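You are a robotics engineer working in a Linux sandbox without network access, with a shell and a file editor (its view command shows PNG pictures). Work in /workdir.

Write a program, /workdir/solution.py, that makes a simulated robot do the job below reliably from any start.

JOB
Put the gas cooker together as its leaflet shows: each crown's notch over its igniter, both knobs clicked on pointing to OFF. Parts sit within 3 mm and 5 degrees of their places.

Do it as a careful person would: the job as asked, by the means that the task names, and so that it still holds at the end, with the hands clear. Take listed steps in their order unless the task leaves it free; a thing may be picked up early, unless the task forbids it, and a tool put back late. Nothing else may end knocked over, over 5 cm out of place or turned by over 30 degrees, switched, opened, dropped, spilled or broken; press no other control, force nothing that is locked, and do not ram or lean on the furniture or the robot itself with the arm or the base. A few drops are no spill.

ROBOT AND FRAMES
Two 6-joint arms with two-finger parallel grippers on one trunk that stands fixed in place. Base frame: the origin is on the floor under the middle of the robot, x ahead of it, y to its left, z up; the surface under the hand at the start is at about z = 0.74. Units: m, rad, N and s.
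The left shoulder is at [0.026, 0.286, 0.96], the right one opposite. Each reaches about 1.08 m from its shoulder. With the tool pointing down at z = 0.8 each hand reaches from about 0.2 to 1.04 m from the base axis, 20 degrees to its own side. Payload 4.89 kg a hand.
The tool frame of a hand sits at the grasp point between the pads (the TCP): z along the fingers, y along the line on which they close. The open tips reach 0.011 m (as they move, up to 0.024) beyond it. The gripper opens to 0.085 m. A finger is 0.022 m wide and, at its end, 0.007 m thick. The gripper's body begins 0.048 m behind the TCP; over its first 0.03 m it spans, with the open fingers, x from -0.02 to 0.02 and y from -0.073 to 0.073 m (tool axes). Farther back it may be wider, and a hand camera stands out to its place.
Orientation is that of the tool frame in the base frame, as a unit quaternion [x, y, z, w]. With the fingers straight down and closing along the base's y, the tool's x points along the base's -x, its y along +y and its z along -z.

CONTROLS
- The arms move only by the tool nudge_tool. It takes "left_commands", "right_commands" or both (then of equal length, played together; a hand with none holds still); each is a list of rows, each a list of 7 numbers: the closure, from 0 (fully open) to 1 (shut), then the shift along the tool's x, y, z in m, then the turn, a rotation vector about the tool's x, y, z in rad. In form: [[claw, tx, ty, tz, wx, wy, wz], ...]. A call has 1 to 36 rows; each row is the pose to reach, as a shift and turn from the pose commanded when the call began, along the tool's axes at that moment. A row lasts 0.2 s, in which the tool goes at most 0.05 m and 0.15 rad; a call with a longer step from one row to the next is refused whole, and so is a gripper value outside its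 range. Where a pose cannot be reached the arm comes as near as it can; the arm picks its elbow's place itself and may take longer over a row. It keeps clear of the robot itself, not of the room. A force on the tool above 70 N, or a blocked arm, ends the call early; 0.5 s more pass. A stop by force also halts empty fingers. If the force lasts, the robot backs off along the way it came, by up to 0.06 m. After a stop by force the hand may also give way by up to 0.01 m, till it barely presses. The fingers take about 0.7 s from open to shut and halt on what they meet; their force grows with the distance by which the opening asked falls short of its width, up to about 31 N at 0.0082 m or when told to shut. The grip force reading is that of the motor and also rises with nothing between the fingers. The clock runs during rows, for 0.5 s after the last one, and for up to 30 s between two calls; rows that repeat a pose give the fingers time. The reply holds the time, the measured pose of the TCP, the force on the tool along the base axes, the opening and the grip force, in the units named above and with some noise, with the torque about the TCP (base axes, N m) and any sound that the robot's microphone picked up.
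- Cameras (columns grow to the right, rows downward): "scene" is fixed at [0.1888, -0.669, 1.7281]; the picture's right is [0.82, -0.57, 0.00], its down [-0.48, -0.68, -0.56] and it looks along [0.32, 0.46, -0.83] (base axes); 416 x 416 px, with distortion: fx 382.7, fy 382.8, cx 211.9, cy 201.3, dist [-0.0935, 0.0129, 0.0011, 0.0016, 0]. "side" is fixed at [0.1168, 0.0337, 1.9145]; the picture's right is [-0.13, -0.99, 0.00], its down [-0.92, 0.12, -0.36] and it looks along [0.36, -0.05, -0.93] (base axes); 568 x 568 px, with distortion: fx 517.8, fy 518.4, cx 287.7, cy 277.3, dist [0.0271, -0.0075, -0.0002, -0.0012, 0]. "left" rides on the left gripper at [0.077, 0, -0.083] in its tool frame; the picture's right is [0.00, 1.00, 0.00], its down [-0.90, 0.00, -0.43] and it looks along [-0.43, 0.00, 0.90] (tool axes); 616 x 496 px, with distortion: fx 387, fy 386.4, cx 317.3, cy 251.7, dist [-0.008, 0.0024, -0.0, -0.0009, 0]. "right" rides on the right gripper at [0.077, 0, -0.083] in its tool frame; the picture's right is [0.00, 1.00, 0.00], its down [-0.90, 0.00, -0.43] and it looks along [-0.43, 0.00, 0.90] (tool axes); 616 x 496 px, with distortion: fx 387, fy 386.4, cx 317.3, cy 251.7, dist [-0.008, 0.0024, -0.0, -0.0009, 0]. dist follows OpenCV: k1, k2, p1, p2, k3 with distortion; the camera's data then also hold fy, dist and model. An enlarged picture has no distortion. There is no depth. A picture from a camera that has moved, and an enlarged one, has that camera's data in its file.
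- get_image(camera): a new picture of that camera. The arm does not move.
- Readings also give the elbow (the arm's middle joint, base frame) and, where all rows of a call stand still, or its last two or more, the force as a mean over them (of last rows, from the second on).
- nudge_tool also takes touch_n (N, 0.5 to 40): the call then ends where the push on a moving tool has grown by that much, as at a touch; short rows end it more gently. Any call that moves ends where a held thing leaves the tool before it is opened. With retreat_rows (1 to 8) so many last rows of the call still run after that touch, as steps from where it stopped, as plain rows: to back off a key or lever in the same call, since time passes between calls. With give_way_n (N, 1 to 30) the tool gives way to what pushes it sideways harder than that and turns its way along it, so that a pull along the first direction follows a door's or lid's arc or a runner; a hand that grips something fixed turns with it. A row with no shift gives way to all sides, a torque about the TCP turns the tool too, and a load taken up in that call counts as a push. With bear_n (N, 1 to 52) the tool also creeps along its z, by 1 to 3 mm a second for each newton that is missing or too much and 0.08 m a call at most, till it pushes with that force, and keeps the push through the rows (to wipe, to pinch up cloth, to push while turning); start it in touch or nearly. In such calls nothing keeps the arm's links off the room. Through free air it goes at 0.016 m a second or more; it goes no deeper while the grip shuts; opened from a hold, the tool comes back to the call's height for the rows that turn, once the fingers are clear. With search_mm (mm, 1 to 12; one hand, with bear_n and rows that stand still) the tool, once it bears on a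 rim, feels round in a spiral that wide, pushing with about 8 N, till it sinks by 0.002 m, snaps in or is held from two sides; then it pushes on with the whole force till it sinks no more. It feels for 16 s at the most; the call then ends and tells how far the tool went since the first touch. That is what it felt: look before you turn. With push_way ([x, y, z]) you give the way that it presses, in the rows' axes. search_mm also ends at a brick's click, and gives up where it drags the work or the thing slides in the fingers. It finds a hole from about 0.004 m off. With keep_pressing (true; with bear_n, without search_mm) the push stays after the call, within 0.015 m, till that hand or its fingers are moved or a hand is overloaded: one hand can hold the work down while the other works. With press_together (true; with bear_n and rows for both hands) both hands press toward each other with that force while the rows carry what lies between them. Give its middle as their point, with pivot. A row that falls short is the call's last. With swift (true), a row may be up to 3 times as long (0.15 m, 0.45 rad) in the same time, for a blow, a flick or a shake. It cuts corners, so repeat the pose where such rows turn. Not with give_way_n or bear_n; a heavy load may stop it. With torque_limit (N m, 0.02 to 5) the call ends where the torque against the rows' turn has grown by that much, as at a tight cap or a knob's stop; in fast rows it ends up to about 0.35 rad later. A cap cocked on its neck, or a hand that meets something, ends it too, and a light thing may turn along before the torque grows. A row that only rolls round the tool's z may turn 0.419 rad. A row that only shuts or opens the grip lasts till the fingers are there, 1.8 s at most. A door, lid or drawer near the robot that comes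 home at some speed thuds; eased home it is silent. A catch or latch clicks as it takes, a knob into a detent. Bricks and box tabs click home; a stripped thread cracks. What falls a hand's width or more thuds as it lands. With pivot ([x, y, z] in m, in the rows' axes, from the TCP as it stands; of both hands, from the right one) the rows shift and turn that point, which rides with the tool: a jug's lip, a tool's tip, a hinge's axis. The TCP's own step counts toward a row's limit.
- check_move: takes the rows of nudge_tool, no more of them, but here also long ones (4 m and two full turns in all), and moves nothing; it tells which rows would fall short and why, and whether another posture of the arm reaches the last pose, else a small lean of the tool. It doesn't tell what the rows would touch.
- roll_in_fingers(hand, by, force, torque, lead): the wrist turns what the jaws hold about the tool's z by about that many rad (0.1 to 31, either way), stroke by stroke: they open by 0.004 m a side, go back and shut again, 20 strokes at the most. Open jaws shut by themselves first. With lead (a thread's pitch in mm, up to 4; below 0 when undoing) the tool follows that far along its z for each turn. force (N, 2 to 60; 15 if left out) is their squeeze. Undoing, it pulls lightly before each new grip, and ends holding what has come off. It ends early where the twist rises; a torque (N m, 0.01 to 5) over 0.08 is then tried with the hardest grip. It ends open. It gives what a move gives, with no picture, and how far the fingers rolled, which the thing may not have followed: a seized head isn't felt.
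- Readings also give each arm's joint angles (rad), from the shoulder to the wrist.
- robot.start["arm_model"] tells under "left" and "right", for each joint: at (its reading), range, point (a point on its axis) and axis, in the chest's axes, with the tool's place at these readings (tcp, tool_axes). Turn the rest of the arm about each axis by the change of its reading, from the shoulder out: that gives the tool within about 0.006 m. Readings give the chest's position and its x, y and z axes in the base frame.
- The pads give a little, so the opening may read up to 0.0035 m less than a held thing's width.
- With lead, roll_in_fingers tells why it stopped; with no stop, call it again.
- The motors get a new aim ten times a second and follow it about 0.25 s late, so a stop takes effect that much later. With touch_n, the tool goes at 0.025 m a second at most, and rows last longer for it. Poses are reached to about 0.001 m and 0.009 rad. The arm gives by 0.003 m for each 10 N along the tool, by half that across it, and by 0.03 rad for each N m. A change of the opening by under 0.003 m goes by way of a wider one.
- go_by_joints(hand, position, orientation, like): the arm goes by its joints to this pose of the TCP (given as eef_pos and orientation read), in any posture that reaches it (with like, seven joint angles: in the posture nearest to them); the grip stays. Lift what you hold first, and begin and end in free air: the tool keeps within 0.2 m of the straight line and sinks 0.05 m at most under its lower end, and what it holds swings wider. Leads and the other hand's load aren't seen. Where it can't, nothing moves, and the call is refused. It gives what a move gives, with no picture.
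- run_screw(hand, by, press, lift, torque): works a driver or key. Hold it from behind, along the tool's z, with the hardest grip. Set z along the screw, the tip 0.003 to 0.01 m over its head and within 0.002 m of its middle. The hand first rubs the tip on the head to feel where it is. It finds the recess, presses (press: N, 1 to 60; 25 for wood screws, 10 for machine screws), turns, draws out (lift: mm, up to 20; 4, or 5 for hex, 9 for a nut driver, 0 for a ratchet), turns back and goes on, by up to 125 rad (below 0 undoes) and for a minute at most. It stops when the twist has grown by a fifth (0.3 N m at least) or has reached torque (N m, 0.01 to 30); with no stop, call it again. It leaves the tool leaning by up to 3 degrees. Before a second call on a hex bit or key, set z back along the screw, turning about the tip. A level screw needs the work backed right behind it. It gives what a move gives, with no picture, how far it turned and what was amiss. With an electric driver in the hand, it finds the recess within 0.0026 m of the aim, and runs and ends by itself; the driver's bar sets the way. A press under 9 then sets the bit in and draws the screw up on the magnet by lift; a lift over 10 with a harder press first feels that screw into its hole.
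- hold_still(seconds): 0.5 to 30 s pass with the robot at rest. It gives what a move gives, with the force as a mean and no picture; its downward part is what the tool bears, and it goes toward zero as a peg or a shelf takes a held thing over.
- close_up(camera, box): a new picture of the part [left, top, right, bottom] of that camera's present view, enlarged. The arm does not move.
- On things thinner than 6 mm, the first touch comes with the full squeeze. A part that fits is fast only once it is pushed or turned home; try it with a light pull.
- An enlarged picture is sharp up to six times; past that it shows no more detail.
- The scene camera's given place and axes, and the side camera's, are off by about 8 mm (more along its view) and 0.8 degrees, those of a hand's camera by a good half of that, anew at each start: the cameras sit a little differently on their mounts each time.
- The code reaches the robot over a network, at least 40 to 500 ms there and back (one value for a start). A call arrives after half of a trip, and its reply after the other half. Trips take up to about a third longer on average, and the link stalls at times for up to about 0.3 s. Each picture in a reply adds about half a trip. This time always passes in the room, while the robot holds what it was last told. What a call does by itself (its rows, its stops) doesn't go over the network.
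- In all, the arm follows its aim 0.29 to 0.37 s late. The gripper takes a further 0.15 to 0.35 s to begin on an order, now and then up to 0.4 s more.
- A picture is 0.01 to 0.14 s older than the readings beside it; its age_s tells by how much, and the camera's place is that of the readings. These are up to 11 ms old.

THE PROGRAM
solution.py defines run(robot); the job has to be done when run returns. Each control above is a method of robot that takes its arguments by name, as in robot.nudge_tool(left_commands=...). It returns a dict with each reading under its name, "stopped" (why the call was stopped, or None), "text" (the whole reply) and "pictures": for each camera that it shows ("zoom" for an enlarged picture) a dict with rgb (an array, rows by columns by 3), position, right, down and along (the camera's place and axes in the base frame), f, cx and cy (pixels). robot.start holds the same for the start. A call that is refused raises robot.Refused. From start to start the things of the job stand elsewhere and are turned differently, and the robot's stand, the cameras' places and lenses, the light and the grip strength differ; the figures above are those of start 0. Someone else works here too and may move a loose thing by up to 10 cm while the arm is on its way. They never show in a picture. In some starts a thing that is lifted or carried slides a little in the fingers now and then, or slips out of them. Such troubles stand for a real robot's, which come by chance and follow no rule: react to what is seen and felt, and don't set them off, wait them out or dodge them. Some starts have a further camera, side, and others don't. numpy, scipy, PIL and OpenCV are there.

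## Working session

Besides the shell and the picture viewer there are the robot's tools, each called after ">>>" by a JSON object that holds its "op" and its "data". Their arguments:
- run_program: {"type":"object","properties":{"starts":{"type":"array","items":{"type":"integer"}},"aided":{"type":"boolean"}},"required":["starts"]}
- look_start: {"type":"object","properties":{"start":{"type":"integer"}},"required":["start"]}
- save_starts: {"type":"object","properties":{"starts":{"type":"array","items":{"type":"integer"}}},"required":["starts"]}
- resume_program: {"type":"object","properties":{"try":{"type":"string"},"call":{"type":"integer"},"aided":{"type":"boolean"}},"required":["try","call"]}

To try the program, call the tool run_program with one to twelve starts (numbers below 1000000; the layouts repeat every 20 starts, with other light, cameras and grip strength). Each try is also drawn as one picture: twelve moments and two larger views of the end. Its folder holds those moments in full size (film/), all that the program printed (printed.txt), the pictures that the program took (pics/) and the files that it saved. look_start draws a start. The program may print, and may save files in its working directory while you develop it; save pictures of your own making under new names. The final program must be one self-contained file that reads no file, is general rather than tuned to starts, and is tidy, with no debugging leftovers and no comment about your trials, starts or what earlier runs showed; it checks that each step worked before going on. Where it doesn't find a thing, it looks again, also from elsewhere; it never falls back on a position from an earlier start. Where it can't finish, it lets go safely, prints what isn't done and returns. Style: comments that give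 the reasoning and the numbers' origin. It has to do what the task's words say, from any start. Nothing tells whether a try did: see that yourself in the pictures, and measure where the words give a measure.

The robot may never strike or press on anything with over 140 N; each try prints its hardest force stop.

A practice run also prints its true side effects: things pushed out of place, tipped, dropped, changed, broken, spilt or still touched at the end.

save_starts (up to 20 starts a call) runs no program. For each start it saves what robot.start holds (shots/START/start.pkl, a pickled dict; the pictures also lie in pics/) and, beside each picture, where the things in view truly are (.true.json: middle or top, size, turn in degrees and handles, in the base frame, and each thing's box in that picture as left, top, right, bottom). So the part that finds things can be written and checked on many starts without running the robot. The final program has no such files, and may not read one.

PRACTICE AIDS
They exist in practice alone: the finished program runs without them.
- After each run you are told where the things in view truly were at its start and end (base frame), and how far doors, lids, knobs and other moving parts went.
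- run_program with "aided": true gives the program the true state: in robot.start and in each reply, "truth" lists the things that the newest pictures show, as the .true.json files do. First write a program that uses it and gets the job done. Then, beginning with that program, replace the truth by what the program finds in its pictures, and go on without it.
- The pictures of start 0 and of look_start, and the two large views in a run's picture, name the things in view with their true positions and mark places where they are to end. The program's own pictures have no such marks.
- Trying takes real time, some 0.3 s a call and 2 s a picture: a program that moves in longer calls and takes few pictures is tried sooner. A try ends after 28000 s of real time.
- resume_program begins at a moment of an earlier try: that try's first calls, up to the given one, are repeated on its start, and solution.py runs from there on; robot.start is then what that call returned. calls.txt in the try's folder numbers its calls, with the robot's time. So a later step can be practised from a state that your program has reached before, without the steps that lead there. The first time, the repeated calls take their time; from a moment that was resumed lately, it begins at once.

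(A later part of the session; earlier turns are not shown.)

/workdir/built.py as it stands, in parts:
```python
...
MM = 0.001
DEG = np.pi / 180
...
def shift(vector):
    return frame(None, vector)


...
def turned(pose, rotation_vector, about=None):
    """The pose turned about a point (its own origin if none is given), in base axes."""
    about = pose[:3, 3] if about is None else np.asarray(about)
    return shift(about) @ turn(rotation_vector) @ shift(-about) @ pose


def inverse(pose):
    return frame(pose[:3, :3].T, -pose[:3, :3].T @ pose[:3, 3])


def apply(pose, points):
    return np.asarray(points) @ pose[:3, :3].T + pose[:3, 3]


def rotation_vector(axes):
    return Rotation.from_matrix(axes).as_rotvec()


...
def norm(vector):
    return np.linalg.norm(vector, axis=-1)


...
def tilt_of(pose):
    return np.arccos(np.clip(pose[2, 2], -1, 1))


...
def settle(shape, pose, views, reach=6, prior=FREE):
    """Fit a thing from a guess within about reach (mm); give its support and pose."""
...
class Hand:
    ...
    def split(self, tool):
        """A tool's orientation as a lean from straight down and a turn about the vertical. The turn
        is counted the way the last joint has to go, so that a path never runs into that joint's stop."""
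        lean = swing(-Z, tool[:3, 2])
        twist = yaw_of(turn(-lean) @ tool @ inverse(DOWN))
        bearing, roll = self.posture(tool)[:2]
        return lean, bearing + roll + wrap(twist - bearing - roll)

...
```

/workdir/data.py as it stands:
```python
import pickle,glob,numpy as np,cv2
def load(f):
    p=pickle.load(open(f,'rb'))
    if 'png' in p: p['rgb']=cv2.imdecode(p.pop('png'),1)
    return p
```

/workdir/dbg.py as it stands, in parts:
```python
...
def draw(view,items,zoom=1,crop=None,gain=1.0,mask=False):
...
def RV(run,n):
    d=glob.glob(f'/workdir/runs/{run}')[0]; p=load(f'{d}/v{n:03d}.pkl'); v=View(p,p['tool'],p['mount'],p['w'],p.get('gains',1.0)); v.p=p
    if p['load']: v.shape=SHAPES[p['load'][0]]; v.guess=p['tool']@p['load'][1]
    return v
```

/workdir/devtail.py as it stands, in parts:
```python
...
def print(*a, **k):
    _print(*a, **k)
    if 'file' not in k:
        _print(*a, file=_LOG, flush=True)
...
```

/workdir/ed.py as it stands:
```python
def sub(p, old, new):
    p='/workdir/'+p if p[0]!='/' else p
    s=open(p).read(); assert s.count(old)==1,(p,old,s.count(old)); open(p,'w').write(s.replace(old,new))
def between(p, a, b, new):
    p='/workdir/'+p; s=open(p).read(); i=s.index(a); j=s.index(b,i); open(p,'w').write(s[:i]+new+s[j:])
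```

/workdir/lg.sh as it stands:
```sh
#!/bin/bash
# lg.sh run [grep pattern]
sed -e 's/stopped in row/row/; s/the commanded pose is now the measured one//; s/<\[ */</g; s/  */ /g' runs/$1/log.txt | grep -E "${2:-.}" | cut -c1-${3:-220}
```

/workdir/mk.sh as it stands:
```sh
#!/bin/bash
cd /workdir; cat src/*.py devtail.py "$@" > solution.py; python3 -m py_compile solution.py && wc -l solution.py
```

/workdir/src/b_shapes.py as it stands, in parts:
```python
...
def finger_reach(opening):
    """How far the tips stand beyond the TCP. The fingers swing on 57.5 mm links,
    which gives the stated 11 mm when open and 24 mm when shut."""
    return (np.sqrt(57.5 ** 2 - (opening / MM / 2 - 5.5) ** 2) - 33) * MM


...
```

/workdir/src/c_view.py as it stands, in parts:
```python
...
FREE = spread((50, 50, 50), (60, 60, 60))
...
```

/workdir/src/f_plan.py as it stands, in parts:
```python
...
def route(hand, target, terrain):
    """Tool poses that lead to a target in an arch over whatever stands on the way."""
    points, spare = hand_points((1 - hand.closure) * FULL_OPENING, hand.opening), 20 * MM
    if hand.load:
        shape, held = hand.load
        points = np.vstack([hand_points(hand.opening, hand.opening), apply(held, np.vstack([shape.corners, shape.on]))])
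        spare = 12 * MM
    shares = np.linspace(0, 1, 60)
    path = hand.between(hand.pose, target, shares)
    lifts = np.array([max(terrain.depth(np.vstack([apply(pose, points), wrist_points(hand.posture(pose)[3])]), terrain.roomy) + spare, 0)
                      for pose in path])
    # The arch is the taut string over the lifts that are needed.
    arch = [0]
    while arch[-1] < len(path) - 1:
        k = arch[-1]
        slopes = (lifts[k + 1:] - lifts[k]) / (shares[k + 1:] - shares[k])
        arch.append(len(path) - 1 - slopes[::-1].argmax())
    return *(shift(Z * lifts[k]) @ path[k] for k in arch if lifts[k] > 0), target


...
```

```bash
cd /workdir && cat > t34.py <<'E'
from dbg import *
run='024_start209'
v=RV(run,30); c=v.p['cooker']; s=v.shape
print(v.guess, v.p['w'])
axes=v.tool[:3,:3]; pinch=apply(v.tool, Z*(finger_reach(v.p['w'])-5*MM))
res=[]
for ax in (0,1,2):
  for sw in range(-40,41,8):
    for z in (0,6):
        m,p=settle(s,shift(axes[:,2]*z*MM)@turned(v.guess,axes[:,ax]*sw*DEG,pinch),[v],6,FREE); res.append((m,ax,sw,z,p))
res.sort(key=lambda r:-r[0])
for r in res[:5]: print(r[:4], apply(r[4],s.middle), tilt_of(r[4])/DEG, 'lowest', apply(r[4],s.corners)[:,2].min(), (inverse(v.tool)@r[4])[:3,3], rotation_vector((inverse(v.tool)@r[4]@inverse(v.p['load'][1]))[:3,:3])/DEG)
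a=draw(v,[(s,res[0][4])],1.3); b=draw(v,[(s,v.guess)],1.3)
cv2.imwrite('v/p1.png',np.hstack([a,b]))
E
python3 t34.py; cat src/b_shapes.py
```

```text
[[ 0.8654  0.501  -0.0043  0.6305]
 [-0.501   0.8653 -0.0149 -0.0556]
 [-0.0037  0.015   0.9999  0.8447]
 [ 0.      0.      0.      1.    ]] 0.0028
(np.float64(0.44686593322629126), 0, -8, 6) [ 0.6262 -0.058   0.8407] 9.76918489160225 lowest 0.8257096319289946 [ 0.0065 -0.0352  0.0569] [-2.5956  8.4705 -4.1463]
(np.float64(0.3549709698936996), 2, 8, 6) [ 0.6284 -0.0594  0.8446] 7.9395953237195895 lowest 0.8308741398236129 [ 0.0023 -0.039   0.0543] [ 5.9278 -2.8735  9.0749]
(np.float64(0.3536934744175131), 2, 8, 0) [ 0.6284 -0.0594  0.8446] 7.915930773248494 lowest 0.8309387309613705 [ 0.0023 -0.0389  0.0542] [ 5.9072 -2.838   9.1309]
(np.float64(0.34435889487367183), 2, 16, 0) [ 0.6273 -0.0579  0.8466] 6.666256759263561 lowest 0.8338183929033884 [ 0.0034 -0.0381  0.0518] [ 4.2965  0.1819 16.1419]
(np.float64(0.3362136873328292), 0, -8, 0) [ 0.6249 -0.0463  0.8554] 13.063232806209859 lowest 0.8381485374637214 [ 0.0077 -0.0284  0.0387] [-9.5816  7.4147 -3.3199]


# ---------------------------------------------------------------------------
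# The parts, the cooker and the gripper. All sizes (mm) were measured in
# enlarged pictures from a calibrated hand camera. A part's origin lies on its
# axis, level with its lowest point, and its z points up when it is fitted.
# ---------------------------------------------------------------------------

class Shape:
    """What is known of one type of thing.

    hulls: convex pieces; their common outline is looked for with the edge test named by cue.
    sketch: for the rough search, a feature map's name, points that show it and points that do not.
    skeleton: of a pan or grid, rings and strokes that show whichever way up it lies.
    drum: the heights between which its widest piece lies.
    marks: further edges, as (points, tangents, side they are seen from, cue).
    pointer: points along the notch or stripe, which lies on x, and the step to the ground beside it.
    spigot: the radius and length (mm) of the stub on its underside.
    period: the turn about z after which it looks the same; 0 if it is round.
    solids: the pieces that a finger can hit, if it is hollow.
    """

    def __init__(self, kind, name, width, hulls, cue, sketch, drum=(0, 0), marks=(), pointer=None, spigot=None,
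                 period=0.0, skeleton=(), solids=None):
        self.kind, self.name, self.width, self.hulls, self.cue = kind, name, width * MM, hulls, cue
        self.feature, self.on, self.off = sketch
        self.skeleton, self.marks, self.pointer, self.spigot, self.period = skeleton, marks, pointer, spigot, period
        self.drum, self.solids = np.array(drum) * MM, solids or hulls
        self.corners = np.vstack(hulls + ([lathe((spigot[0], 0), count=16)] if spigot else []))
        self.height = self.corners[:, 2].max()
        self.middle = Z * self.height / 2


def ring(radius, z, side=0, cue=None, count=72):
    points = circle(radius * MM, z * MM, count)
    return points, np.cross(Z, points), side, cue


def stroke(start, end, side=0, cue=None, count=8):
    return line(start, end, count), np.tile(np.subtract(end, start) * MM, (count, 1)), side, cue


def fourfold(pieces):
    return [apply(turn(Z * k * np.pi / 2), piece) for k in range(4) for piece in pieces]


def pan_shape(name, burner):
    rim, hole = burner + 26, burner + 1.6
    marks = [ring(rim, 16, 1, 'any'), ring(rim - 3.3, 16, 1, 'any'), ring(rim - 9, 3, 1, 'any'), ring(hole, 3, 1, 'any'),
             ring(rim - 7, 0, -1, 'any'), ring(hole, 0, -1, 'any')]
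    sketch = 'edge', lathe((rim - 1, 16), (rim - 9, 3), (hole, 3)), lathe((rim + 8, 16), (hole + 8, 3), (hole - 8, 3))
    wall = lathe((rim - 5, 16), (rim, 16), count=24).reshape(2, 24, 3)
    solids = [lathe((rim, 3))] + [np.vstack(wall[:, [k - 1, k]]) for k in range(24)]
    return Shape('pan', name + ' drip pan', 2 * rim, [lathe((rim - 7, 0), (rim, 16))], 'any', sketch,
                 (16, 16), marks, skeleton=[ring(rim, 16, count=24), ring(hole, 1.5, count=16)], solids=solids)


def crown_shape(name, burner):
    hub, bore, half = burner - 8, burner - 16.7, 11.5 * DEG
    marks = [ring(burner, 24, 1, 'any'), ring(hub, 24, 1, 'hub'), ring(hub, 10, -1, 'hub'), ring(bore, 0, -1, 'any', 36)]
    for angle, span in ((half, (hub + 1.5, burner - 1.5)), (-half, (burner - 1.5, hub + 1.5))):
        ends = np.outer(span, heading(angle))
        marks += [stroke(*(ends + 24 * Z), 1, 'brass'), stroke(*(ends + 10 * Z), -1, 'brass')]
    sketch = 'brass', lathe((burner - 5, 20), (burner - 3, 20)), lathe((burner + 9, 20), (hub - 7, 24))
    pointer = line((hub + 2, 0, 24), (burner - 2, 0, 24), 5), 1.7 * half * burner * MM * Y
    return Shape('crown', name + ' crown', 2 * burner, [lathe((burner, 10), (burner, 24))], 'brass', sketch,
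                 (10, 24), marks, pointer, (burner - 13.3, 10), 2 * np.pi)


def cap_shape(name, burner):
    rim, spigot = burner + 0.5, burner - 17.4
    hulls = [lathe((rim, 8), (rim, 13.5), (0.7 * rim, 15.2), (0.3 * rim, 16)), lathe((spigot - 1, 0), (spigot, 1.5), (spigot, 8))]
    # The glossy side mirrors the ground, so the face's own edge is often the clearer one.
    marks = [ring(rim, 13.5, 1, 'any'), ring(rim, 8, -1, 'any')]
    sketch = 'dark', lathe((0.4 * rim, 14), (rim - 8, 14), (rim - 4, 14)), lathe((rim + 6, 12), (rim + 9, 12))
    return Shape('cap', name + ' cap', 2 * rim, hulls, 'dark', sketch, (8, 13.5), marks, spigot=(spigot, 8))


def grid_shape():
    # A quarter of it: a side of the frame, a leg, and the two lengths of a pan support.
    wires = [((68, -68, 30), (68, 68, 30)), ((68, 68, 2), (68, 68, 30)), ((68, 0, 30), (63, 0, 52)), ((63, 0, 52), (28, 0, 52))]
    on = fourfold([line((68, -68, 30), (68, 68, 30), 24), line((63, 0, 52), (28, 0, 52), 3)])
    off = fourfold([line((x, -55, 30), (x, 55, 30), 12) for x in (57, 79)])
    skeleton = [stroke(*ends, count=count) for ends, count in zip(fourfold(wires), (6, 2, 1, 3) * 4)]
    return Shape('grid', 'grid', 142, fourfold([rod(*ends, 2.75) for ends in wires]), 'dark',
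                 ('wire', np.vstack(on), np.vstack(off)), (30, 30), period=np.pi / 2, skeleton=skeleton)


def knob_shape():
    ridge = np.vstack([block((-16.5, 16.5), (-4, 4), (15, 27)), block((-15.5, 15.5), (-5, 5), (15, 27.5))])
    marks = [stroke((3, y, 28), (13.5, y, 28), 1, 'any') for y in (-1.6, 1.6)] + [ring(18, 0, -1, 'any', 36)]
    sketch = 'dark', lathe((10, 16), (14, 16)), lathe((26, 12), (29, 12))
    pointer = line((4, 0, 28), (13, 0, 28), 7), 3.8 * MM * Y
    return Shape('knob', 'knob', 36, [lathe((18, 0), (18, 15), (17, 16)), ridge], 'dark', sketch,
                 (0, 15), marks, pointer, period=2 * np.pi)


BURNER_RADIUS = {'large': 29, 'small': 23}
CROWN_RING = 14 * MM
PANS = {size: pan_shape(size, r) for size, r in BURNER_RADIUS.items()}
CROWNS = {size: crown_shape(size, r) for size, r in BURNER_RADIUS.items()}
CAPS = {size: cap_shape(size, r) for size, r in BURNER_RADIUS.items()}
GRID, KNOB = grid_shape(), knob_shape()

# The cooker's origin lies on its top plate midway between the burners; x points
# from the knobs to the burners (the way to OFF) and y to the large burner.
BURNER_AT = {'large': np.array([0, 92, 0]) * MM, 'small': np.array([0, -92, 0]) * MM}
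SPINDLE_OFFSET = np.array([-123, 0, 0]) * MM
PLATE_HEIGHT = 62 * MM
BOARD = 8 * MM      # the thickness of the boards on which most parts lie
BODY = np.array([(-160, 90), (-188, 188)]) * MM
PLATE = block(*BODY / MM, (0,))
SOCKETS = np.array([at + corner for at in BURNER_AT.values() for corner in block((-68, 68), (-68, 68), (0,))])
SOCKET = Shape('socket', 'socket', 18, [lathe((9, 0), (9, 7), count=32)], 'dark',
               ('dark', lathe((3, 5), (6, 5), count=8), lathe((18, 5), count=16)))
COOKER = Shape('cooker', 'cooker', 376, [SOCKET.corners + at for at in SOCKETS], 'dark',
               ('dark', *(np.vstack([points + at for at in SOCKETS]) for points in (SOCKET.on, SOCKET.off))), period=np.pi)

# The tool with its fingers straight down, and the hand camera's stated place (it leans 25.5 degrees toward them).
DOWN = turn(Y * np.pi)
CAMERA_LEAN = np.arcsin(0.4305)
CAMERA_ON_TOOL = shift((0.077, 0, -0.083)) @ turn(-Y * CAMERA_LEAN) @ turn(Z * np.pi / 2)
FULL_OPENING = 85 * MM


def cooker_hulls():
    """The body with its gas inlet, and all that stands on it."""
    hulls = [block(BODY[0] / MM, BODY[1] / MM, (-62, 0)), block((90, 112), (-188, 0), (-62, -25))]
    hulls += COOKER.hulls
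    for size, at in BURNER_AT.items():
        radius = BURNER_RADIUS[size]
        hulls += [lathe((radius, 0), (radius, 22)) + at, lathe((2, 22), (2, 34), count=8) + at - (radius - 4.5) * MM * X,
                  lathe((8.5, 0), (4, 17), count=8) + at + SPINDLE_OFFSET]
    return hulls


def finger_reach(opening):
    """How far the tips stand beyond the TCP. The fingers swing on 57.5 mm links,
    which gives the stated 11 mm when open and 24 mm when shut."""
    return (np.sqrt(57.5 ** 2 - (opening / MM / 2 - 5.5) ** 2) - 33) * MM


def gripper_hulls(opening):
    """Convex pieces round the fingers and their links, in the tool frame."""
    half, tip = opening / MM / 2, finger_reach(opening) / MM
    one = [block((-11, 11), (half, half + 7), (tip - 38, tip)),
           np.vstack([block((-8, 8), (half + 7, half + 13), (tip - 5,)), block((-8, 8), (half + 7, half + 17), (tip - 14, tip - 40))]),
           np.vstack([block((-14, 14), (half + 2, half + 22), (tip - 39, tip - 52)), block((-14, 14), (half + 36,), (tip - 50, tip - 60))]),
           np.vstack([block((-20, 20), (half + 2, half + 20), (tip - 46,)), block((-20, 20), (5, 70), (-85,))])]
    return one + [piece * [1, -1, 1] for piece in one]


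@functools.lru_cache(64)
def hand_points(opening, later):
    """Points all over the gripper, its camera and its flange, and on the pads at a later opening, for collision checks."""
    hulls = gripper_hulls(opening) + gripper_hulls(later)[::4]
    hulls += [block((20, 105), (-30, 30), (-125, -68)), lathe((45, -85), (45, -200), count=6)]
    shares = np.linspace(0, 1, 5)[:, None, None]
    pairs = [np.triu_indices(len(hull), 1) for hull in hulls]
    points = np.vstack([(shares * hull[a] + (1 - shares) * hull[b]).reshape(-1, 3) for hull, (a, b) in zip(hulls, pairs)])
    return np.unique(points.round(4), axis=0)


WRIST_HOUSING = lathe((20, -75), (55, -55), (75, 0), count=8)


def wrist_points(joints):
    """Points round the lower halves of the wrist joints' housings (0.06 m in radius), with some room to spare."""
    return (joints[:, None] + WRIST_HOUSING).reshape(-1, 3)
```

View /workdir/v/p1.png

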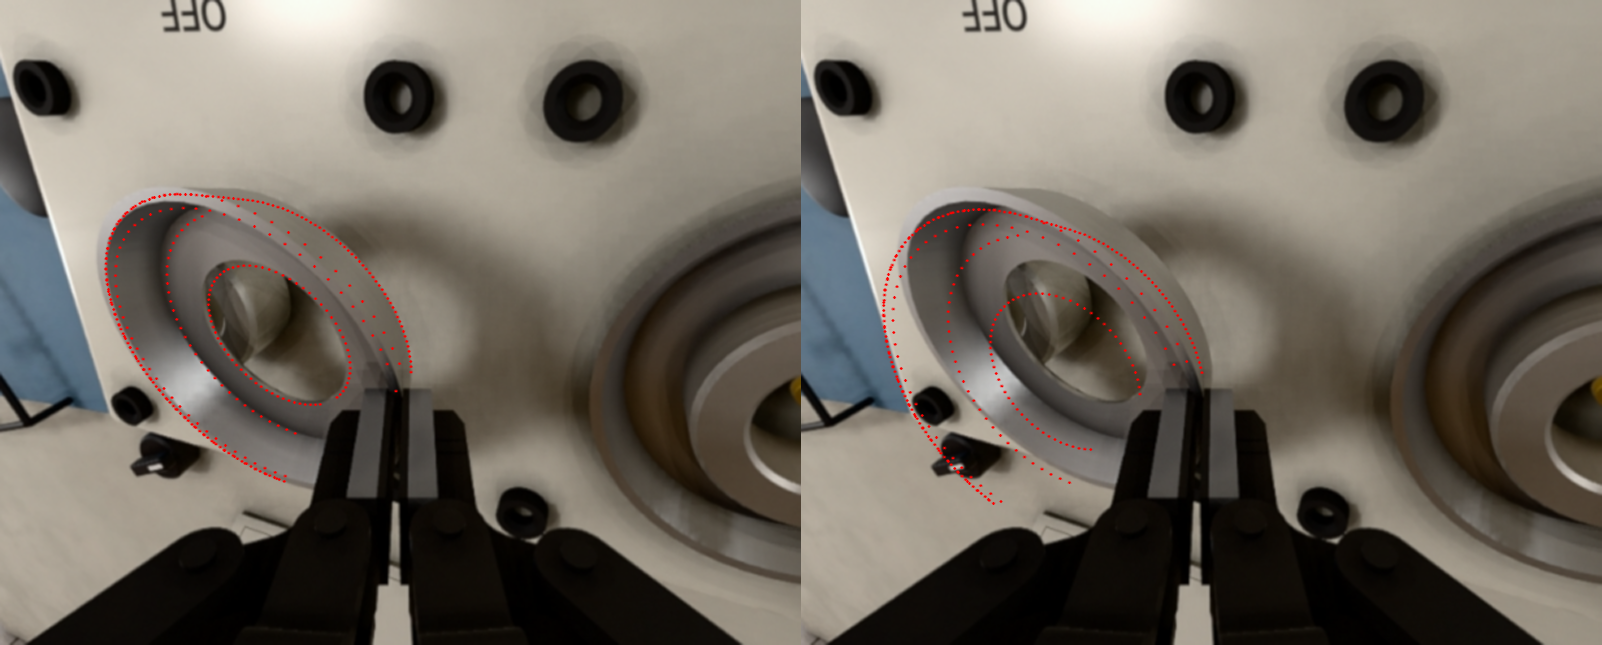

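```bash
cd /workdir && cat > t35.py <<'E'
import glob,re,numpy as np
rows=[]
for f in sorted(glob.glob('runs/0*/log.txt')):
    if int(f[5:8])<12: continue
    for l in open(f):
        m=re.search(r'in hand (.*?) ([\d.]+) <\[(.*?)\] tilt ([-\d.]+) yaw ([-\d.]+)> <\[(.*?)\] tilt ([-\d.]+) yaw ([-\d.]+)>',l)
        if m:
            a=np.array(m[3].split(),float); b=np.array(m[6].split(),float)
            rows.append((m[1].split()[-1],float(m[2]),a-b,float(m[4])-float(m[7]),f[5:-8],l[:12]))
for k in ('pan','crown','cap','grid','knob'):
    r=[x for x in rows if x[0]==k]
    d=np.array([np.linalg.norm(x[2]) for x in r]); print(k,len(r),'shift pct',np.percentile(d,[50,80,90,95,99]).round(1),'match',np.percentile([x[1] for x in r],[1,5,20,50]))
    for x in sorted(r,key=lambda x:-np.linalg.norm(x[2]))[:7]: print('   ',x[1],x[2].round(1),round(x[3],1),x[4],x[5])
E
python3 t35.py
```

```text
pan 129 shift pct [ 1.7  2.6  4.5  7.3 10.9] match [0.27912 0.50952 0.6362  0.672  ]
    0.865 [  7.9  -4.5 -10.3] 8.7 022_start120   [128 p38] 
    0.822 [ 4.4 -6.6 -8.5] 10.8 021_start127   [194 p61] 
    0.363 [ 1.6 -1.4  8.7] 5.3 024_start209   [91 p30] i
    0.669 [0.3 2.8 8.4] -4.7 024_start209   [48 p19] i
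    0.396 [-1.4 -7.5 -1.3] -0.2 021_start124   [147 p45] 
    0.606 [ 0.4 -3.1 -6.9] 12.2 022_start127   [73 p24] i
    0.758 [ 0.7 -3.6 -6.5] 13.8 022_start124   [141 p51] 
crown 89 shift pct [0.6 0.9 1.2 2.  5.1] match [0.690336 0.7054   0.7276   0.763   ]
    0.742 [ 0.4 -0.1  6.2] -3.2 024_start210   [115 p38] 
    0.759 [1.3 0.1 4.8] -2.3 015_start6   [101 p33] 
    0.718 [0.  0.2 4.7] -2.5 016_start104   [124 p40] 
    0.725 [-0.3  0.1  4.4] -2.4 023_start201   [114 p37] 
    0.716 [0.4 0.5 2.1] -1.3 023_start201   [84 p29] i
    0.7172 [-0.5  0.3  1.7] -1.4 013_start2   [89 p29] i
    0.773 [ 1.1  0.6 -0.8] -1.0 016_start100   [115 p36] 
cap 92 shift pct [0.6 1.1 1.7 3.5 5.9] match [0.65282 0.65655 0.67318 0.7075 ]
    0.662 [ 4.9  0.7 -5.7] -5.3 013_start5   [265 p85] 
    0.764 [-0.5 -0.1  5.7] 0.0 016_start110   [203 p63] 
    0.773 [-0.3  0.3  5.2] 0.0 024_start218   [159 p50] 
    0.745 [0.6 0.1 4.5] 0.0 023_start201   [151 p47] 
    0.673 [-1.4  0.3  3.3] 0.0 023_start203   [124 p39] 
    0.8463 [ 1.4  0.7 -3. ] -8.6 013_start5   [205 p67] 
    0.682 [-1.5  0.2  1.7] 0.0 015_start9   [138 p42] 
grid 83 shift pct [0.6 1.1 3.9 6.2 7.7] match [0.656802 0.66201  0.67892  0.703   ]
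    0.725 [-6.7 -0.8  5.2] -7.1 024_start217   [253 p73] 
    0.667 [-5.9  0.5  4.7] -5.9 023_start201   [198 p60] 
    0.723 [-5.5  0.1  4.6] -5.3 024_start218   [216 p67] 
    0.741 [-4.6  0.4  4.4] -4.8 015_start5   [191 p57] 
    0.705 [-4.8 -0.3  4. ] -5.0 016_start100   [235 p69] 
    0.697 [-4.  -3.2 -2.6] -1.4 024_start217   [258 p74] 
    0.6613 [-3.1 -0.   3.2] -3.3 013_start2   [208 p62] 
knob 78 shift pct [0.7 1.1 2.1 3.1 5. ] match [0.645253 0.65955  0.6758   0.7165  ]
    0.791 [0.2 0.5 6.2] 0.0 024_start209   [304 p88] 
    0.712 [-0.2  0.3  4.6] 0.0 024_start218   [253 p77] 
    0.657 [0.6 0.1 3.7] 0.0 023_start203   [230 p68] 
    0.654 [ 0.2 -0.2  3.2] 0.0 016_start110   [281 p84] 
    0.716 [ 1.3 -0.2 -2.8] 0.0 024_start209   [284 p83] 
    0.749 [ 1.   0.4 -2.4] 0.0 023_start202   [236 p73] 
    0.696 [-0.3  0.   2.4] 0.0 024_start210   [284 p85] 
```

```bash
cd /workdir && ./lg.sh 024_start216 . 200 | grep -B8 -A14 'did not close'; echo; ./lg.sh 024_start210 . 200 | grep -B7 -A10 'did not close'
```

```text
 [183 p55] lowered None -0.00065 [-0.4 -0.5 -0.6] [0.0, -0.3, 2.5] 
 [187 p56] sockets 0.55 0.191 [ 0.2 -0.3 -0. ] 
 [187 p56] check grid of the small burner 1 0.843 0.857 True 0.267 
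 [191 p58] made out knob 0.831 <711.7 -312. 748.2] tilt 0.0 yaw -81.1> 
 [191 p58] grip knob right 0.189 True <711.7 -312. 748.2] tilt 0.0 yaw -81.1> <711.7 -312. 790.1] tilt 180.0 yaw 98.9> 
 [193 p59] closer knob 0.761 1 <711.4 -311.7 748.8] tilt 1.2 yaw -81.3> 
 [194 p59] down [-0.3 0.6 1.4] 0.132 None [0.1, -0.9, 0.1] 
 [195 p59] gripped 0.0002 0.01 [-0.3 0.6 1.4] 
Trouble: the fingers did not close on the knob as expected.
 [201 p61] made out knob 0.756 <712.7 -366.3 747.6] tilt 0.0 yaw -76.9> 
 [201 p61] grip knob right 0.148 True <712.7 -366.3 747.6] tilt 0.0 yaw -76.9> <712.7 -366.3 789.6] tilt 180.0 yaw 103.1> 
 [203 p62] closer knob 0.721 1 <712.3 -365.9 748.3] tilt 0.5 yaw -76.9> 
 [204 p62] down [ 1. 1.2 -0.6] 0.184 None [-0.3, -0.2, 0.3] 
 [205 p62] gripped 0.0099 0.01 [ 0.8 1.3 -0.6] 
 [207 p62] call right row 16 (right hand): the held thing left the tool; {} <575. -257.6 854.4] tilt 179.4 yaw -154.1> [-0.1, -1.2, 0.1] 
Trouble: the knob slipped out of the fingers.
 [213 p64] made out knob 0.816 <613.7 -294.9 749. ] tilt 0.0 yaw -6.7> 
 [213 p64] grip knob right 0.00101 True <613.7 -294.9 749. ] tilt 0.0 yaw -6.7> <613.7 -294.9 791. ] tilt 180.0 yaw 173.3> 
 [215 p65] closer knob 0.777 1 <613.4 -295.1 748.8] tilt 1.5 yaw -7.7> 
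 [216 p65] down [ 0.2 0.5 -0.2] 0.161 None [-0.4, -1.0, 0.0] 
 [217 p65] gripped 0.0103 0.01 [ 0.2 0.5 -0.3] 
 [220 p66] in hand knob 0.803 <-0.9 0. 43.2] tilt 180.0 yaw 180.0> <-0.2 0. 42.3] tilt 180.0 yaw 180.0> 
 [220 p66] awk 0.482 

 [91 p30] sockets 0.809 0.719 [ 0.2 0.3 -0. ] 
 [91 p30] check large crown 1 0.802 1 True 0.468 
 [96 p32] made out small crown 0.846 <652.6 222.8 749.2] tilt 0.0 yaw 75.3> 
 [96 p32] grip small crown left 0.643 True <652.6 222.8 749.2] tilt 0.0 yaw 75.3> <652.6 222.8 783.5] tilt 180.0 yaw 75.3> 
 [98 p33] closer small crown 0.817 1 <652.3 223. 749.5] tilt 0.5 yaw 75.0> 
 [99 p33] down [0.2 0.5 0.6] 0.372 None [0.9, 0.9, -0.4] 
 [100 p33] gripped 0 0.046 [0.2 0.5 0.6] 
Trouble: the fingers did not close on the small crown as expected.
 [108 p36] made out small crown 0.866 <586.7 292.3 748.3] tilt 0.0 yaw 70.9> 
 [108 p36] grip small crown left 0.714 True <586.7 292.3 748.3] tilt 0.0 yaw 70.9> <586.7 292.3 782.6] tilt 180.0 yaw 70.9> 
 [110 p37] closer small crown 0.808 1 <586. 292.2 749.3] tilt 0.5 yaw 70.1> 
 [111 p37] down [-0.6 0.6 -0.1] 0.243 None [0.3, 0.1, -0.2] 
 [112 p37] gripped 0.0453 0.046 [-0.6 0.7 -0.2] 
 [115 p38] in hand small crown 0.742 <1. -0.1 40.6] tilt 176.8 yaw -0.2> <0.6 0. 34.4] tilt 180.0 yaw -0.0> 
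 [115 p38] awk 0.055 
 [117 p38] entry [-0.1 -0.8 -0.5] 
 [118 p38] lowered TOUCH -0.000152 [ 0.1 -0.4 -0.2] [0.1, 0.6, 0.9] 
 [122 p39] sockets 0.795 0.718 [ 0.4 -0. 0. ] 
```

```bash
cd /workdir && python3 - <<'E'
from ed import *
sub('src/f_plan.py',"""        spare = 12 * MM
""","""        # A part may slide 9 mm down in the fingers and tip as it does, which lowers the far edge of a wide one most.
        spare = 12 * MM + 0.25 * shape.width
""")
E
./lg.sh 024_start216 'down|grip |lowered' 170 | grep -A2 ' left' | head -30; ./mk.sh dev_stress.py
```

```text
 [59 p22] grip small drip pan left 0.0571 True <417.5 421.4 748.2] tilt 11.1 yaw -126.1> <433.2 378.5 785.1] tilt 167.6 yaw -155.6> 
 [62 p23] down [-0.2 -0.1 -0.8] 0.276 None [0.8, 0.2, -0.2] 
 [68 p24] lowered TOUCH -5.3e-05 [-0.3 0.6 -0.1] [0.5, 1.1, 0.4] 
--
 [95 p32] grip small crown left 0.236 True <611.8 178.2 747.8] tilt 0.0 yaw 62.4> <611.8 178.2 782.1] tilt 180.0 yaw -117.6> 
 [98 p33] down [ 0.1 -0.6 -0.9] 0.43 None [0.5, -0.1, 0.2] 
 [105 p34] lowered TOUCH 0.00671 [ 0.1 -0.5 6.7] [-0.5, 0.8, -0.2] 
--
 [137 p43] grip small cap left 0.000392 True <402.8 307.3 748.6] tilt 0.0 yaw -0.0> <402.8 307.3 777.6] tilt 180.0 yaw 180.0> 
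 [140 p44] down [-0.6 -0.5 0.8] 0.324 None [0.5, -0.8, -0.6] 
 [147 p45] lowered TOUCH 0.000392 [0.4 0.1 0.4] [0.1, -0.8, 0.4] 
 [155 p48] grip grid left 0.29 True <661.8 344.5 744.3] tilt 3.3 yaw 84.1> <660.9 299.5 809.7] tilt 176.7 yaw 84.1> 
 [158 p49] down [0.2 0.5 0.1] 0.31 None [1.2, 0.4, 0.5] 
 [164 p50] lowered TOUCH -0.000645 [-0.9 0.4 -0.6] [0.2, 0.6, 1.1] 
--
 [231 p69] grip knob left 2.07 False <519.2 357.7 747.2] tilt 0.0 yaw 17.6> <514.8 355.4 776.8] tilt 165.0 yaw -152.4> 
 [235 p70] down [-0. 0.1 0.3] 0.279 None [0.0, 0.4, 0.3] 
 [237 p70] lay down knob 0.386 <518.7 366.2 749.1] tilt 0.0 yaw 20.0> 
--
 [245 p72] grip knob left 1.55 False <519.9 365.9 748.7] tilt 0.0 yaw 20.0> <516.5 363.9 774.4] tilt 165.0 yaw -150.0> 
 [248 p73] down [-0.6 0.2 1.3] 0.118 None [-0.3, -0.5, -0.9] 
 [250 p73] lay down knob 0.992 <515.2 315.6 753.7] tilt 15.0 yaw -0.3> 
--
 [258 p75] grip knob left 0.465 True <519.2 316.2 747.1] tilt 0.0 yaw 2.4> <519.2 316.2 789.1] tilt 180.0 yaw -177.6> 
 [262 p76] down [-0.5 0.3 -0.5] 0.209 None [-1.6, 1.3, 4.0] 
 [268 p77] lowered TOUCH 0.000419 [-0.5 -0.1 0.4] [0.1, 1.0, -2.3] 
2095 solution.py
```

>>> {"op": "run_program", "data": {"starts": [220,222,225,227,229,231,234,236], "aided": true}}

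```text
start 220: the program ran to its end; ended at 1714 s after 770 calls; force stops 0; side effects: none; picture: runs/025_start220/film.png
truly, at the start (base frame, m): cooker body middle [0.504, -0.07, 0.788], turned -90.0 degrees; large drip pan middle [0.413, -0.479, 0.756], turned -56.0 degrees; large burner crown middle [0.501, -0.349, 0.76], turned 137.0 degrees; large cooker ring cap middle [0.595, -0.348, 0.756], turned -21.0 degrees; square cooker grid middle [0.645, -0.504, 0.772], turned 78.0 degrees; small drip pan middle [0.382, 0.323, 0.756], turned -170.0 degrees; small burner crown middle [0.519, 0.18, 0.76], turned -26.0 degrees; small cooker ring cap middle [0.691, 0.208, 0.756], turned 80.0 degrees; square cooker grid middle [0.643, 0.395, 0.772], turned 156.0 degrees; gas knob middle [0.677, 0.04, 0.754], turned -94.0 degrees; gas knob middle [0.392, 0.201, 0.762], turned -20.0 degrees; parts board middle [0.528, 0.276, 0.744], turned -88.0 degrees; gas cooker leaflet middle [0.833, -0.061, 0.873], turned -87.0 degrees; parts board middle [0.503, -0.421, 0.744], turned -93.0 degrees; parts board middle [0.947, -0.325, 1.436], turned -90.0 degrees
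truly, at the end (base frame, m): cooker body middle [0.504, -0.07, 0.788], turned -90.0 degrees; large drip pan middle [0.528, 0.022, 0.81], turned 1.0 degrees; large burner crown middle [0.528, 0.023, 0.826], turned 180.0 degrees; large cooker ring cap middle [0.527, 0.024, 0.839], turned -48.0 degrees; square cooker grid middle [0.528, -0.162, 0.83], turned 0.0 degrees; small drip pan middle [0.527, -0.163, 0.81], turned 160.0 degrees; small burner crown middle [0.528, -0.162, 0.826], turned 180.0 degrees; small cooker ring cap middle [0.529, -0.162, 0.839], turned 133.0 degrees; square cooker grid middle [0.528, 0.021, 0.83], turned 90.0 degrees; gas knob middle [0.405, -0.162, 0.818], turned -90.0 degrees; gas knob middle [0.405, 0.022, 0.818], turned -90.0 degrees; parts board middle [0.503, -0.421, 0.744], turned -93.0 degrees; parts board middle [0.528, 0.276, 0.744], turned -88.0 degrees
Trouble: the large cap slipped out of the fingers.
Trouble: the small cap slipped out of the fingers.
Trouble: the fingers did not close on the small cap as expected.
Trouble: the small cap is no longer where it was seen.
Trouble: a move was refused (row 1 steps farther than a row can; nothing moved).
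Trouble: the knob slipped out of the fingers.
Trouble: the knob slipped out of the fingers.
The grid is in the way.
Trouble: the fingers did not get down to the knob.
The cooker is put together.

start 222: the program ran to its end; ended at 601 s after 311 calls; force stops 0; side effects: none; picture: runs/025_start222/film.png
truly, at the start (base frame, m): cooker body middle [0.653, -0.036, 0.788], turned 5.0 degrees; large drip pan middle [0.508, -0.463, 0.756], turned 150.0 degrees; large burner crown middle [0.743, -0.365, 0.76], turned -99.0 degrees; large cooker ring cap middle [0.639, -0.317, 0.756], turned -90.0 degrees; square cooker grid middle [0.768, -0.515, 0.772], turned 72.0 degrees; small drip pan middle [0.608, 0.399, 0.755], turned -74.0 degrees; small burner crown middle [0.519, 0.2, 0.76], turned -64.0 degrees; small cooker ring cap middle [0.603, 0.205, 0.756], turned -13.0 degrees; square cooker grid middle [0.819, 0.318, 0.772], turned 94.0 degrees; gas knob middle [0.596, -0.231, 0.754], turned 146.0 degrees; gas knob middle [0.697, 0.275, 0.762], turned -100.0 degrees; parts board middle [0.654, -0.402, 0.744], turned -90.0 degrees; parts board middle [0.654, 0.262, 0.744], turned -90.0 degrees
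truly, at the end (base frame, m): cooker body middle [0.653, -0.036, 0.788], turned 5.0 degrees; large drip pan middle [0.56, -0.021, 0.81], turned -176.0 degrees; large burner crown middle [0.56, -0.021, 0.826], turned -85.0 degrees; large cooker ring cap middle [0.561, -0.02, 0.839], turned -160.0 degrees; square cooker grid middle [0.743, -0.005, 0.83], turned 95.0 degrees; small drip pan middle [0.742, -0.003, 0.81], turned -98.0 degrees; small burner crown middle [0.743, -0.003, 0.826], turned -84.0 degrees; small cooker ring cap middle [0.743, -0.004, 0.839], turned -22.0 degrees; square cooker grid middle [0.559, -0.022, 0.83], turned 96.0 degrees; gas knob middle [0.57, -0.143, 0.818], turned 5.0 degrees; gas knob middle [0.754, -0.126, 0.818], turned 6.0 degrees; parts board middle [0.655, -0.402, 0.744], turned -90.0 degrees; parts board middle [0.654, 0.262, 0.744], turned -90.0 degrees
Trouble: a move was refused (row 1 steps farther than a row can; nothing moved).
Trouble: the large crown slipped out of the fingers.
Trouble: the large cap slipped out of the fingers.
The cooker is put together.

start 225: the program ran to its end; ended at 2483 s after 1134 calls; force stops 0; side effects: cooker cap small on the floor; picture: runs/025_start225/film.png
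truly, at the start (base frame, m): cooker body middle [0.604, -0.02, 0.788], turned -90.0 degrees; large drip pan middle [0.487, -0.388, 0.756], turned -18.0 degrees; large burner crown middle [0.507, -0.267, 0.76], turned 75.0 degrees; large cooker ring cap middle [0.589, -0.267, 0.756], turned -90.0 degrees; square cooker grid middle [0.743, -0.366, 0.776], turned 142.0 degrees; small drip pan middle [0.502, 0.406, 0.756], turned -9.0 degrees; small burner crown middle [0.514, 0.273, 0.76], turned 40.0 degrees; small cooker ring cap middle [0.618, 0.27, 0.756], turned -160.0 degrees; square cooker grid middle [0.74, 0.451, 0.772], turned -70.0 degrees; gas knob middle [0.78, -0.085, 0.754], turned 89.0 degrees; gas knob middle [0.705, 0.27, 0.762], turned -178.0 degrees; parts board middle [0.634, 0.342, 0.744], turned -84.0 degrees; parts board middle [0.604, -0.352, 0.744], turned -90.0 degrees; gas cooker leaflet middle [0.934, -0.008, 0.873], turned -89.0 degrees
truly, at the end (base frame, m): cooker body middle [0.604, -0.02, 0.788], turned -90.0 degrees; large drip pan middle [0.628, 0.071, 0.81], turned 40.0 degrees; large burner crown middle [0.628, 0.072, 0.826], turned 180.0 degrees; large cooker ring cap middle [0.628, 0.072, 0.839], turned -123.0 degrees; square cooker grid middle [0.743, -0.366, 0.776], turned 142.0 degrees; small drip pan middle [0.628, -0.112, 0.81], turned -52.0 degrees; small burner crown middle [0.628, -0.112, 0.826], turned -180.0 degrees; small cooker ring cap middle [0.406, 0.572, 0.008], turned -104.0 degrees; square cooker grid middle [0.74, 0.451, 0.772], turned -70.0 degrees; gas knob middle [0.78, -0.085, 0.754], turned 89.0 degrees; gas knob middle [0.705, 0.27, 0.762], turned -178.0 degrees; parts board middle [0.604,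 -0.352, 0.744], turned -90.0 degrees; parts board middle [0.634, 0.342, 0.744], turned -84.0 degrees
Trouble: the small crown slipped out of the fingers.
Trouble: a move was refused (row 1 steps farther than a row can; nothing moved).
Trouble: the small cap slipped out of the fingers.
Trouble: the fingers did not close on the small cap as expected.
Trouble: the small cap is no longer where it was seen.
Trouble: the small cap is no longer where it was seen.
Trouble: the fingers did not close on the small cap as expected.
Trouble: the fingers did not close on the small cap as expected.
Trouble: the small cap is no longer where it was seen.
Trouble: the fingers did not close on the small cap as expected.
Trouble: the small cap is no longer where it was seen.
Trouble: the small cap is no longer where it was seen.
Trouble: the small cap is no longer where it was seen.
Trouble: the fingers did not close on the small cap as expected.
Stopped: the small cap was not found.
Not done: small cap, grid of the large burner, grid of the small burner, knob of the large burner, knob of the small burner.

start 227: the program ran to its end; ended at 5251 s after 2610 calls; force stops 0; side effects: none; picture: runs/025_start227/film.png
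truly, at the start (base frame, m): cooker body middle [0.508, 0.072, 0.788], turned -174.0 degrees; large drip pan middle [0.387, -0.393, 0.755], turned -77.0 degrees; large burner crown middle [0.36, -0.251, 0.76], turned 42.0 degrees; large cooker ring cap middle [0.536, -0.196, 0.756], turned 79.0 degrees; square cooker grid middle [0.573, -0.345, 0.772], turned 75.0 degrees; small drip pan middle [0.389, 0.521, 0.756], turned -104.0 degrees; small burner crown middle [0.455, 0.273, 0.752], turned -149.0 degrees; small cooker ring cap middle [0.533, 0.345, 0.756], turned -144.0 degrees; square cooker grid middle [0.548, 0.539, 0.772], turned 93.0 degrees; gas knob middle [0.645, -0.183, 0.762], turned -74.0 degrees; gas knob middle [0.673, 0.347, 0.762], turned -67.0 degrees; parts board middle [0.521, 0.417, 0.744], turned -87.0 degrees; parts board middle [0.504, -0.252, 0.744], turned -90.0 degrees
truly, at the end (base frame, m): 
 where it was seen.
Trouble: the large drip pan is no longer where it was seen.
Trouble: the large drip pan is no longer where it was seen.
Trouble: the large drip pan is no longer where it was seen.
Trouble: the large drip pan is no longer where it was seen.
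Trouble: the large drip pan is no longer where it was seen.
Trouble: the large drip pan is no longer where it was seen.
Trouble: the large drip pan is no longer where it was seen.
Trouble: the large drip pan is no longer where it was seen.
Trouble: a move was refused (row 1 steps farther than a row can; nothing moved).
Trouble: the large drip pan is no longer where it was seen.
Trouble: the large drip pan is no longer where it was seen.
Trouble: the large drip pan is no longer where it was seen.
Trouble: the fingers did not get down to the large drip pan.
Trouble: the large drip pan is no longer where it was seen.
Trouble: the large drip pan is no longer where it was seen.
Trouble: the large drip pan is no longer where it was seen.
Trouble: the large drip pan is no longer where it was seen.
Trouble: the fingers did not get down to the large drip pan.
Trouble: the large drip pan is no longer where it was seen.
Trouble: the large drip pan is no longer where it was seen.
Trouble: the large drip pan is no longer where it was seen.
Trouble: the large drip pan is no longer where it was seen.
Trouble: the large drip pan is no longer where it was seen.
Trouble: a move was refused (row 1 steps farther than a row can; nothing moved).
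Trouble: the large drip pan is no longer where it was seen.
Trouble: the large drip pan is no longer where it was seen.
Trouble: the large drip pan is no longer where it was seen.
Trouble: a move was refused (row 1 steps farther than a row can; nothing moved).
Trouble: the large drip pan is no longer where it was seen.
Trouble: the large drip pan is no longer where it was seen.
Trouble: the fingers did not get down to the large drip pan.
Trouble: the large drip pan is no longer where it was seen.
Trouble: the large drip pan is no longer where it was seen.
Trouble: the large drip pan is no longer where it was seen.
Trouble: the large drip pan is no longer where it was seen.
Trouble: the large drip pan is no longer where it was seen.
Trouble: the large drip pan is no longer where it was seen.
Not done: large drip pan, small drip pan, large crown, small crown, large cap, small cap, grid of the large burner, grid of the small burner, knob of the large burner, knob of the small burner.

start 229: the program ran to its end; ended at 3673 s after 1325 calls; force stops 0; side effects: none; picture: runs/025_start229/film.png
truly, at the start (base frame, m): cooker body middle [0.604, 0.03, 0.788], turned -90.0 degrees; large drip pan middle [0.513, -0.421, 0.756], turned 125.0 degrees; large burner crown middle [0.454, -0.259, 0.76], turned -25.0 degrees; large cooker ring cap middle [0.592, -0.254, 0.756], turned 22.0 degrees; square cooker grid middle [0.722, -0.398, 0.772], turned -158.0 degrees; small drip pan middle [0.472, 0.399, 0.756], turned 167.0 degrees; small burner crown middle [0.428, 0.262, 0.755], turned 4.0 degrees; small cooker ring cap middle [0.632, 0.319, 0.756], turned -128.0 degrees; square cooker grid middle [0.735, 0.48, 0.772], turned -178.0 degrees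; gas knob middle [0.782, -0.225, 0.754], turned 26.0 degrees; gas knob middle [0.779, 0.275, 0.759], turned 65.0 degrees; parts board middle [0.604, 0.362, 0.744], turned -90.0 degrees; parts board middle [0.604, -0.33, 0.744], turned -84.0 degrees
truly, at the end (base frame, m): cooker body middle [0.604, 0.03, 0.788], turned -90.0 degrees; large drip pan middle [0.629, 0.122, 0.81], turned 156.0 degrees; large burner crown middle [0.629, 0.122, 0.826], turned -180.0 degrees; large cooker ring cap middle [0.629, 0.121, 0.839], turned 52.0 degrees; square cooker grid middle [0.685, -0.29, 0.776], turned 90.0 degrees; small drip pan middle [0.627, -0.062, 0.81], turned 123.0 degrees; small burner crown middle [0.629, -0.062, 0.826], turned -179.0 degrees; small cooker ring cap middle [0.629, -0.061, 0.839], turned -107.0 degrees; square cooker grid middle [0.687, 0.349, 0.776], turned -180.0 degrees; gas knob middle [1.064, -0.351, 0.086], turned 106.0 degrees; gas knob middle [0.505, 0.122, 0.818], turned -90.0 degrees; parts board middle [0.604, -0.33, 0.744], turned -84.0 degrees; parts board middle [0.604, 0.362, 0.744], turned -90.0 degrees
Trouble: the fingers did not close on the large drip pan as expected.
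Trouble: the small crown slipped out of the fingers.
Trouble: the small cap slipped out of the fingers.
Trouble: the grid slipped out of the fingers.
Trouble: the knob slipped out of the fingers.
Trouble: the fingers cannot get at the knob.
Trouble: the fingers cannot get at the knob.
Trouble: the fingers cannot get at the knob.
The grid is in the way.
Trouble: the fingers did not close on the knob as expected.
The grid is in the way.
Stopped: the knob was not found.
Not done: grid of the large burner, grid of the small burner, knob of the small burner.

start 231: the program ran to its end; ended at 952 s after 416 calls; force stops 0; side effects: cooker cap large was dropped, not set down; cooker cap small was dropped, not set down; cooker pan large was dropped, not set down; picture: runs/025_start231/film.png
truly, at the start (base frame, m): cooker body middle [0.504, -0.07, 0.788], turned -90.0 degrees; large drip pan middle [0.363, -0.458, 0.756], turned -149.0 degrees; large burner crown middle [0.519, -0.42, 0.76], turned 25.0 degrees; large cooker ring cap middle [0.685, -0.119, 0.748], turned 94.0 degrees; square cooker grid middle [0.662, -0.46, 0.772], turned -110.0 degrees; small drip pan middle [0.397, 0.354, 0.756], turned 141.0 degrees; small burner crown middle [0.325, 0.17, 0.755], turned 59.0 degrees; small cooker ring cap middle [0.69, -0.015, 0.748], turned 80.0 degrees; square cooker grid middle [0.596, 0.358, 0.772], turned 18.0 degrees; gas knob middle [0.534, -0.324, 0.762], turned -140.0 degrees; gas knob middle [0.489, 0.171, 0.762], turned 48.0 degrees; parts board middle [0.504, 0.262, 0.744], turned -90.0 degrees; parts board middle [0.504, -0.402, 0.744], turned -90.0 degrees
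truly, at the end (base frame, m): cooker body middle [0.504, -0.07, 0.788], turned -90.0 degrees; large drip pan middle [0.528, 0.022, 0.81], turned -136.0 degrees; large burner crown middle [0.528, 0.022, 0.826], turned 179.0 degrees; large cooker ring cap middle [0.528, 0.021, 0.839], turned 150.0 degrees; square cooker grid middle [0.526, -0.161, 0.83], turned -90.0 degrees; small drip pan middle [0.527, -0.162, 0.81], turned 95.0 degrees; small burner crown middle [0.528, -0.162, 0.826], turned 180.0 degrees; small cooker ring cap middle [0.528, -0.161, 0.839], turned -100.0 degrees; square cooker grid middle [0.529, 0.023, 0.83], turned 90.0 degrees; gas knob middle [0.405, -0.162, 0.818], turned -90.0 degrees; gas knob middle [0.405, 0.022, 0.818], turned -90.0 degrees; parts board middle [0.504, 0.262, 0.744], turned -90.0 degrees; parts board middle [0.504, -0.402, 0.744], turned -90.0 degrees
Trouble: the large drip pan slipped out of the fingers.
Trouble: the large cap slipped out of the fingers.
Trouble: the small cap slipped out of the fingers.
Trouble: the knob slipped out of the fingers.
Trouble: the knob slipped out of the fingers.
The cooker is put together.

start 234: the program ran to its end; ended at 704 s after 329 calls; force stops 0; side effects: none; picture: runs/025_start234/film.png
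truly, at the start (base frame, m): cooker body middle [0.554, -0.07, 0.788], turned -90.0 degrees; large drip pan middle [0.434, -0.532, 0.756], turned -38.0 degrees; large burner crown middle [0.421, -0.388, 0.76], turned 28.0 degrees; large cooker ring cap middle [0.556, -0.355, 0.756], turned -172.0 degrees; square cooker grid middle [0.671, -0.492, 0.772], turned -86.0 degrees; small drip pan middle [0.454, 0.383, 0.756], turned -60.0 degrees; small burner crown middle [0.453, 0.205, 0.76], turned -100.0 degrees; small cooker ring cap middle [0.58, 0.238, 0.756], turned -2.0 degrees; square cooker grid middle [0.642, 0.377, 0.772], turned -122.0 degrees; gas knob middle [0.671, -0.347, 0.762], turned 86.0 degrees; gas knob middle [0.733, -0.051, 0.754], turned 6.0 degrees; parts board middle [0.567, 0.264, 0.744], turned -90.0 degrees; parts board middle [0.554, -0.415, 0.744], turned -86.0 degrees; gas cooker leaflet middle [0.876, -0.093, 0.873], turned -88.0 degrees
truly, at the end (base frame, m): cooker body middle [0.554, -0.07, 0.788], turned -90.0 degrees; large drip pan middle [0.579, 0.022, 0.81], turned 23.0 degrees; large burner crown middle [0.578, 0.022, 0.826], turned -180.0 degrees; large cooker ring cap middle [0.577, 0.022, 0.839], turned -126.0 degrees; square cooker grid middle [0.578, -0.161, 0.83], turned -90.0 degrees; small drip pan middle [0.579, -0.162, 0.81], turned -105.0 degrees; small burner crown middle [0.579, -0.162, 0.826], turned -180.0 degrees; small cooker ring cap middle [0.579, -0.162, 0.839], turned -32.0 degrees; square cooker grid middle [0.578, 0.022, 0.83], turned 0.0 degrees; gas knob middle [0.455, -0.162, 0.818], turned -90.0 degrees; gas knob middle [0.455, 0.022, 0.818], turned -90.0 degrees; parts board middle [0.554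, -0.415, 0.744], turned -86.0 degrees; parts board middle [0.567, 0.264, 0.744], turned -90.0 degrees
Trouble: the knob slipped out of the fingers.
The grid is in the way.
The cooker is put together.

start 236: the program ran to its end; ended at 769 s after 353 calls; force stops 0; side effects: none; picture: runs/025_start236/film.png
truly, at the start (base frame, m): cooker body middle [0.556, -0.068, 0.788], turned 8.0 degrees; large drip pan middle [0.477, -0.473, 0.756], turned -113.0 degrees; large burner crown middle [0.425, -0.328, 0.76], turned -124.0 degrees; large cooker ring cap middle [0.57, -0.315, 0.756], turned -92.0 degrees; square cooker grid middle [0.705, -0.521, 0.772], turned -168.0 degrees; small drip pan middle [0.417, 0.422, 0.756], turned -127.0 degrees; small burner crown middle [0.612, 0.178, 0.76], turned 62.0 degrees; small cooker ring cap middle [0.403, 0.307, 0.756], turned -156.0 degrees; square cooker grid middle [0.664, 0.344, 0.772], turned -96.0 degrees; gas knob middle [0.711, -0.312, 0.762], turned -171.0 degrees; gas knob middle [0.519, 0.358, 0.762], turned -73.0 degrees; parts board middle [0.557, 0.298, 0.744], turned -96.0 degrees; parts board middle [0.583, -0.401, 0.744], turned -92.0 degrees
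truly, at the end (base frame, m): cooker body middle [0.556, -0.068, 0.788], turned 8.0 degrees; large drip pan middle [0.462, -0.057, 0.81], turned -46.0 degrees; large burner crown middle [0.462, -0.057, 0.826], turned -82.0 degrees; large cooker ring cap middle [0.462, -0.056, 0.839], turned -69.0 degrees; square cooker grid middle [0.644, -0.032, 0.83], turned 98.0 degrees; small drip pan middle [0.644, -0.032, 0.81], turned 166.0 degrees; small burner crown middle [0.644, -0.031, 0.826], turned -83.0 degrees; small cooker ring cap middle [0.644, -0.032, 0.839], turned -178.0 degrees; square cooker grid middle [0.462, -0.057, 0.83], turned -82.0 degrees; gas knob middle [0.479, -0.179, 0.818], turned 8.0 degrees; gas knob middle [0.661, -0.153, 0.818], turned 8.0 degrees; parts board middle [0.557, 0.298, 0.744], turned -96.0 degrees; parts board middle [0.583, -0.401, 0.744], turned -92.0 degrees
Trouble: a move was refused (row 1 steps farther than a row can; nothing moved).
Trouble: the small crown slipped out of the fingers.
Trouble: the grid slipped out of the fingers.
Trouble: a move was refused (row 1 steps farther than a row can; nothing moved).
The cooker is put together.
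```

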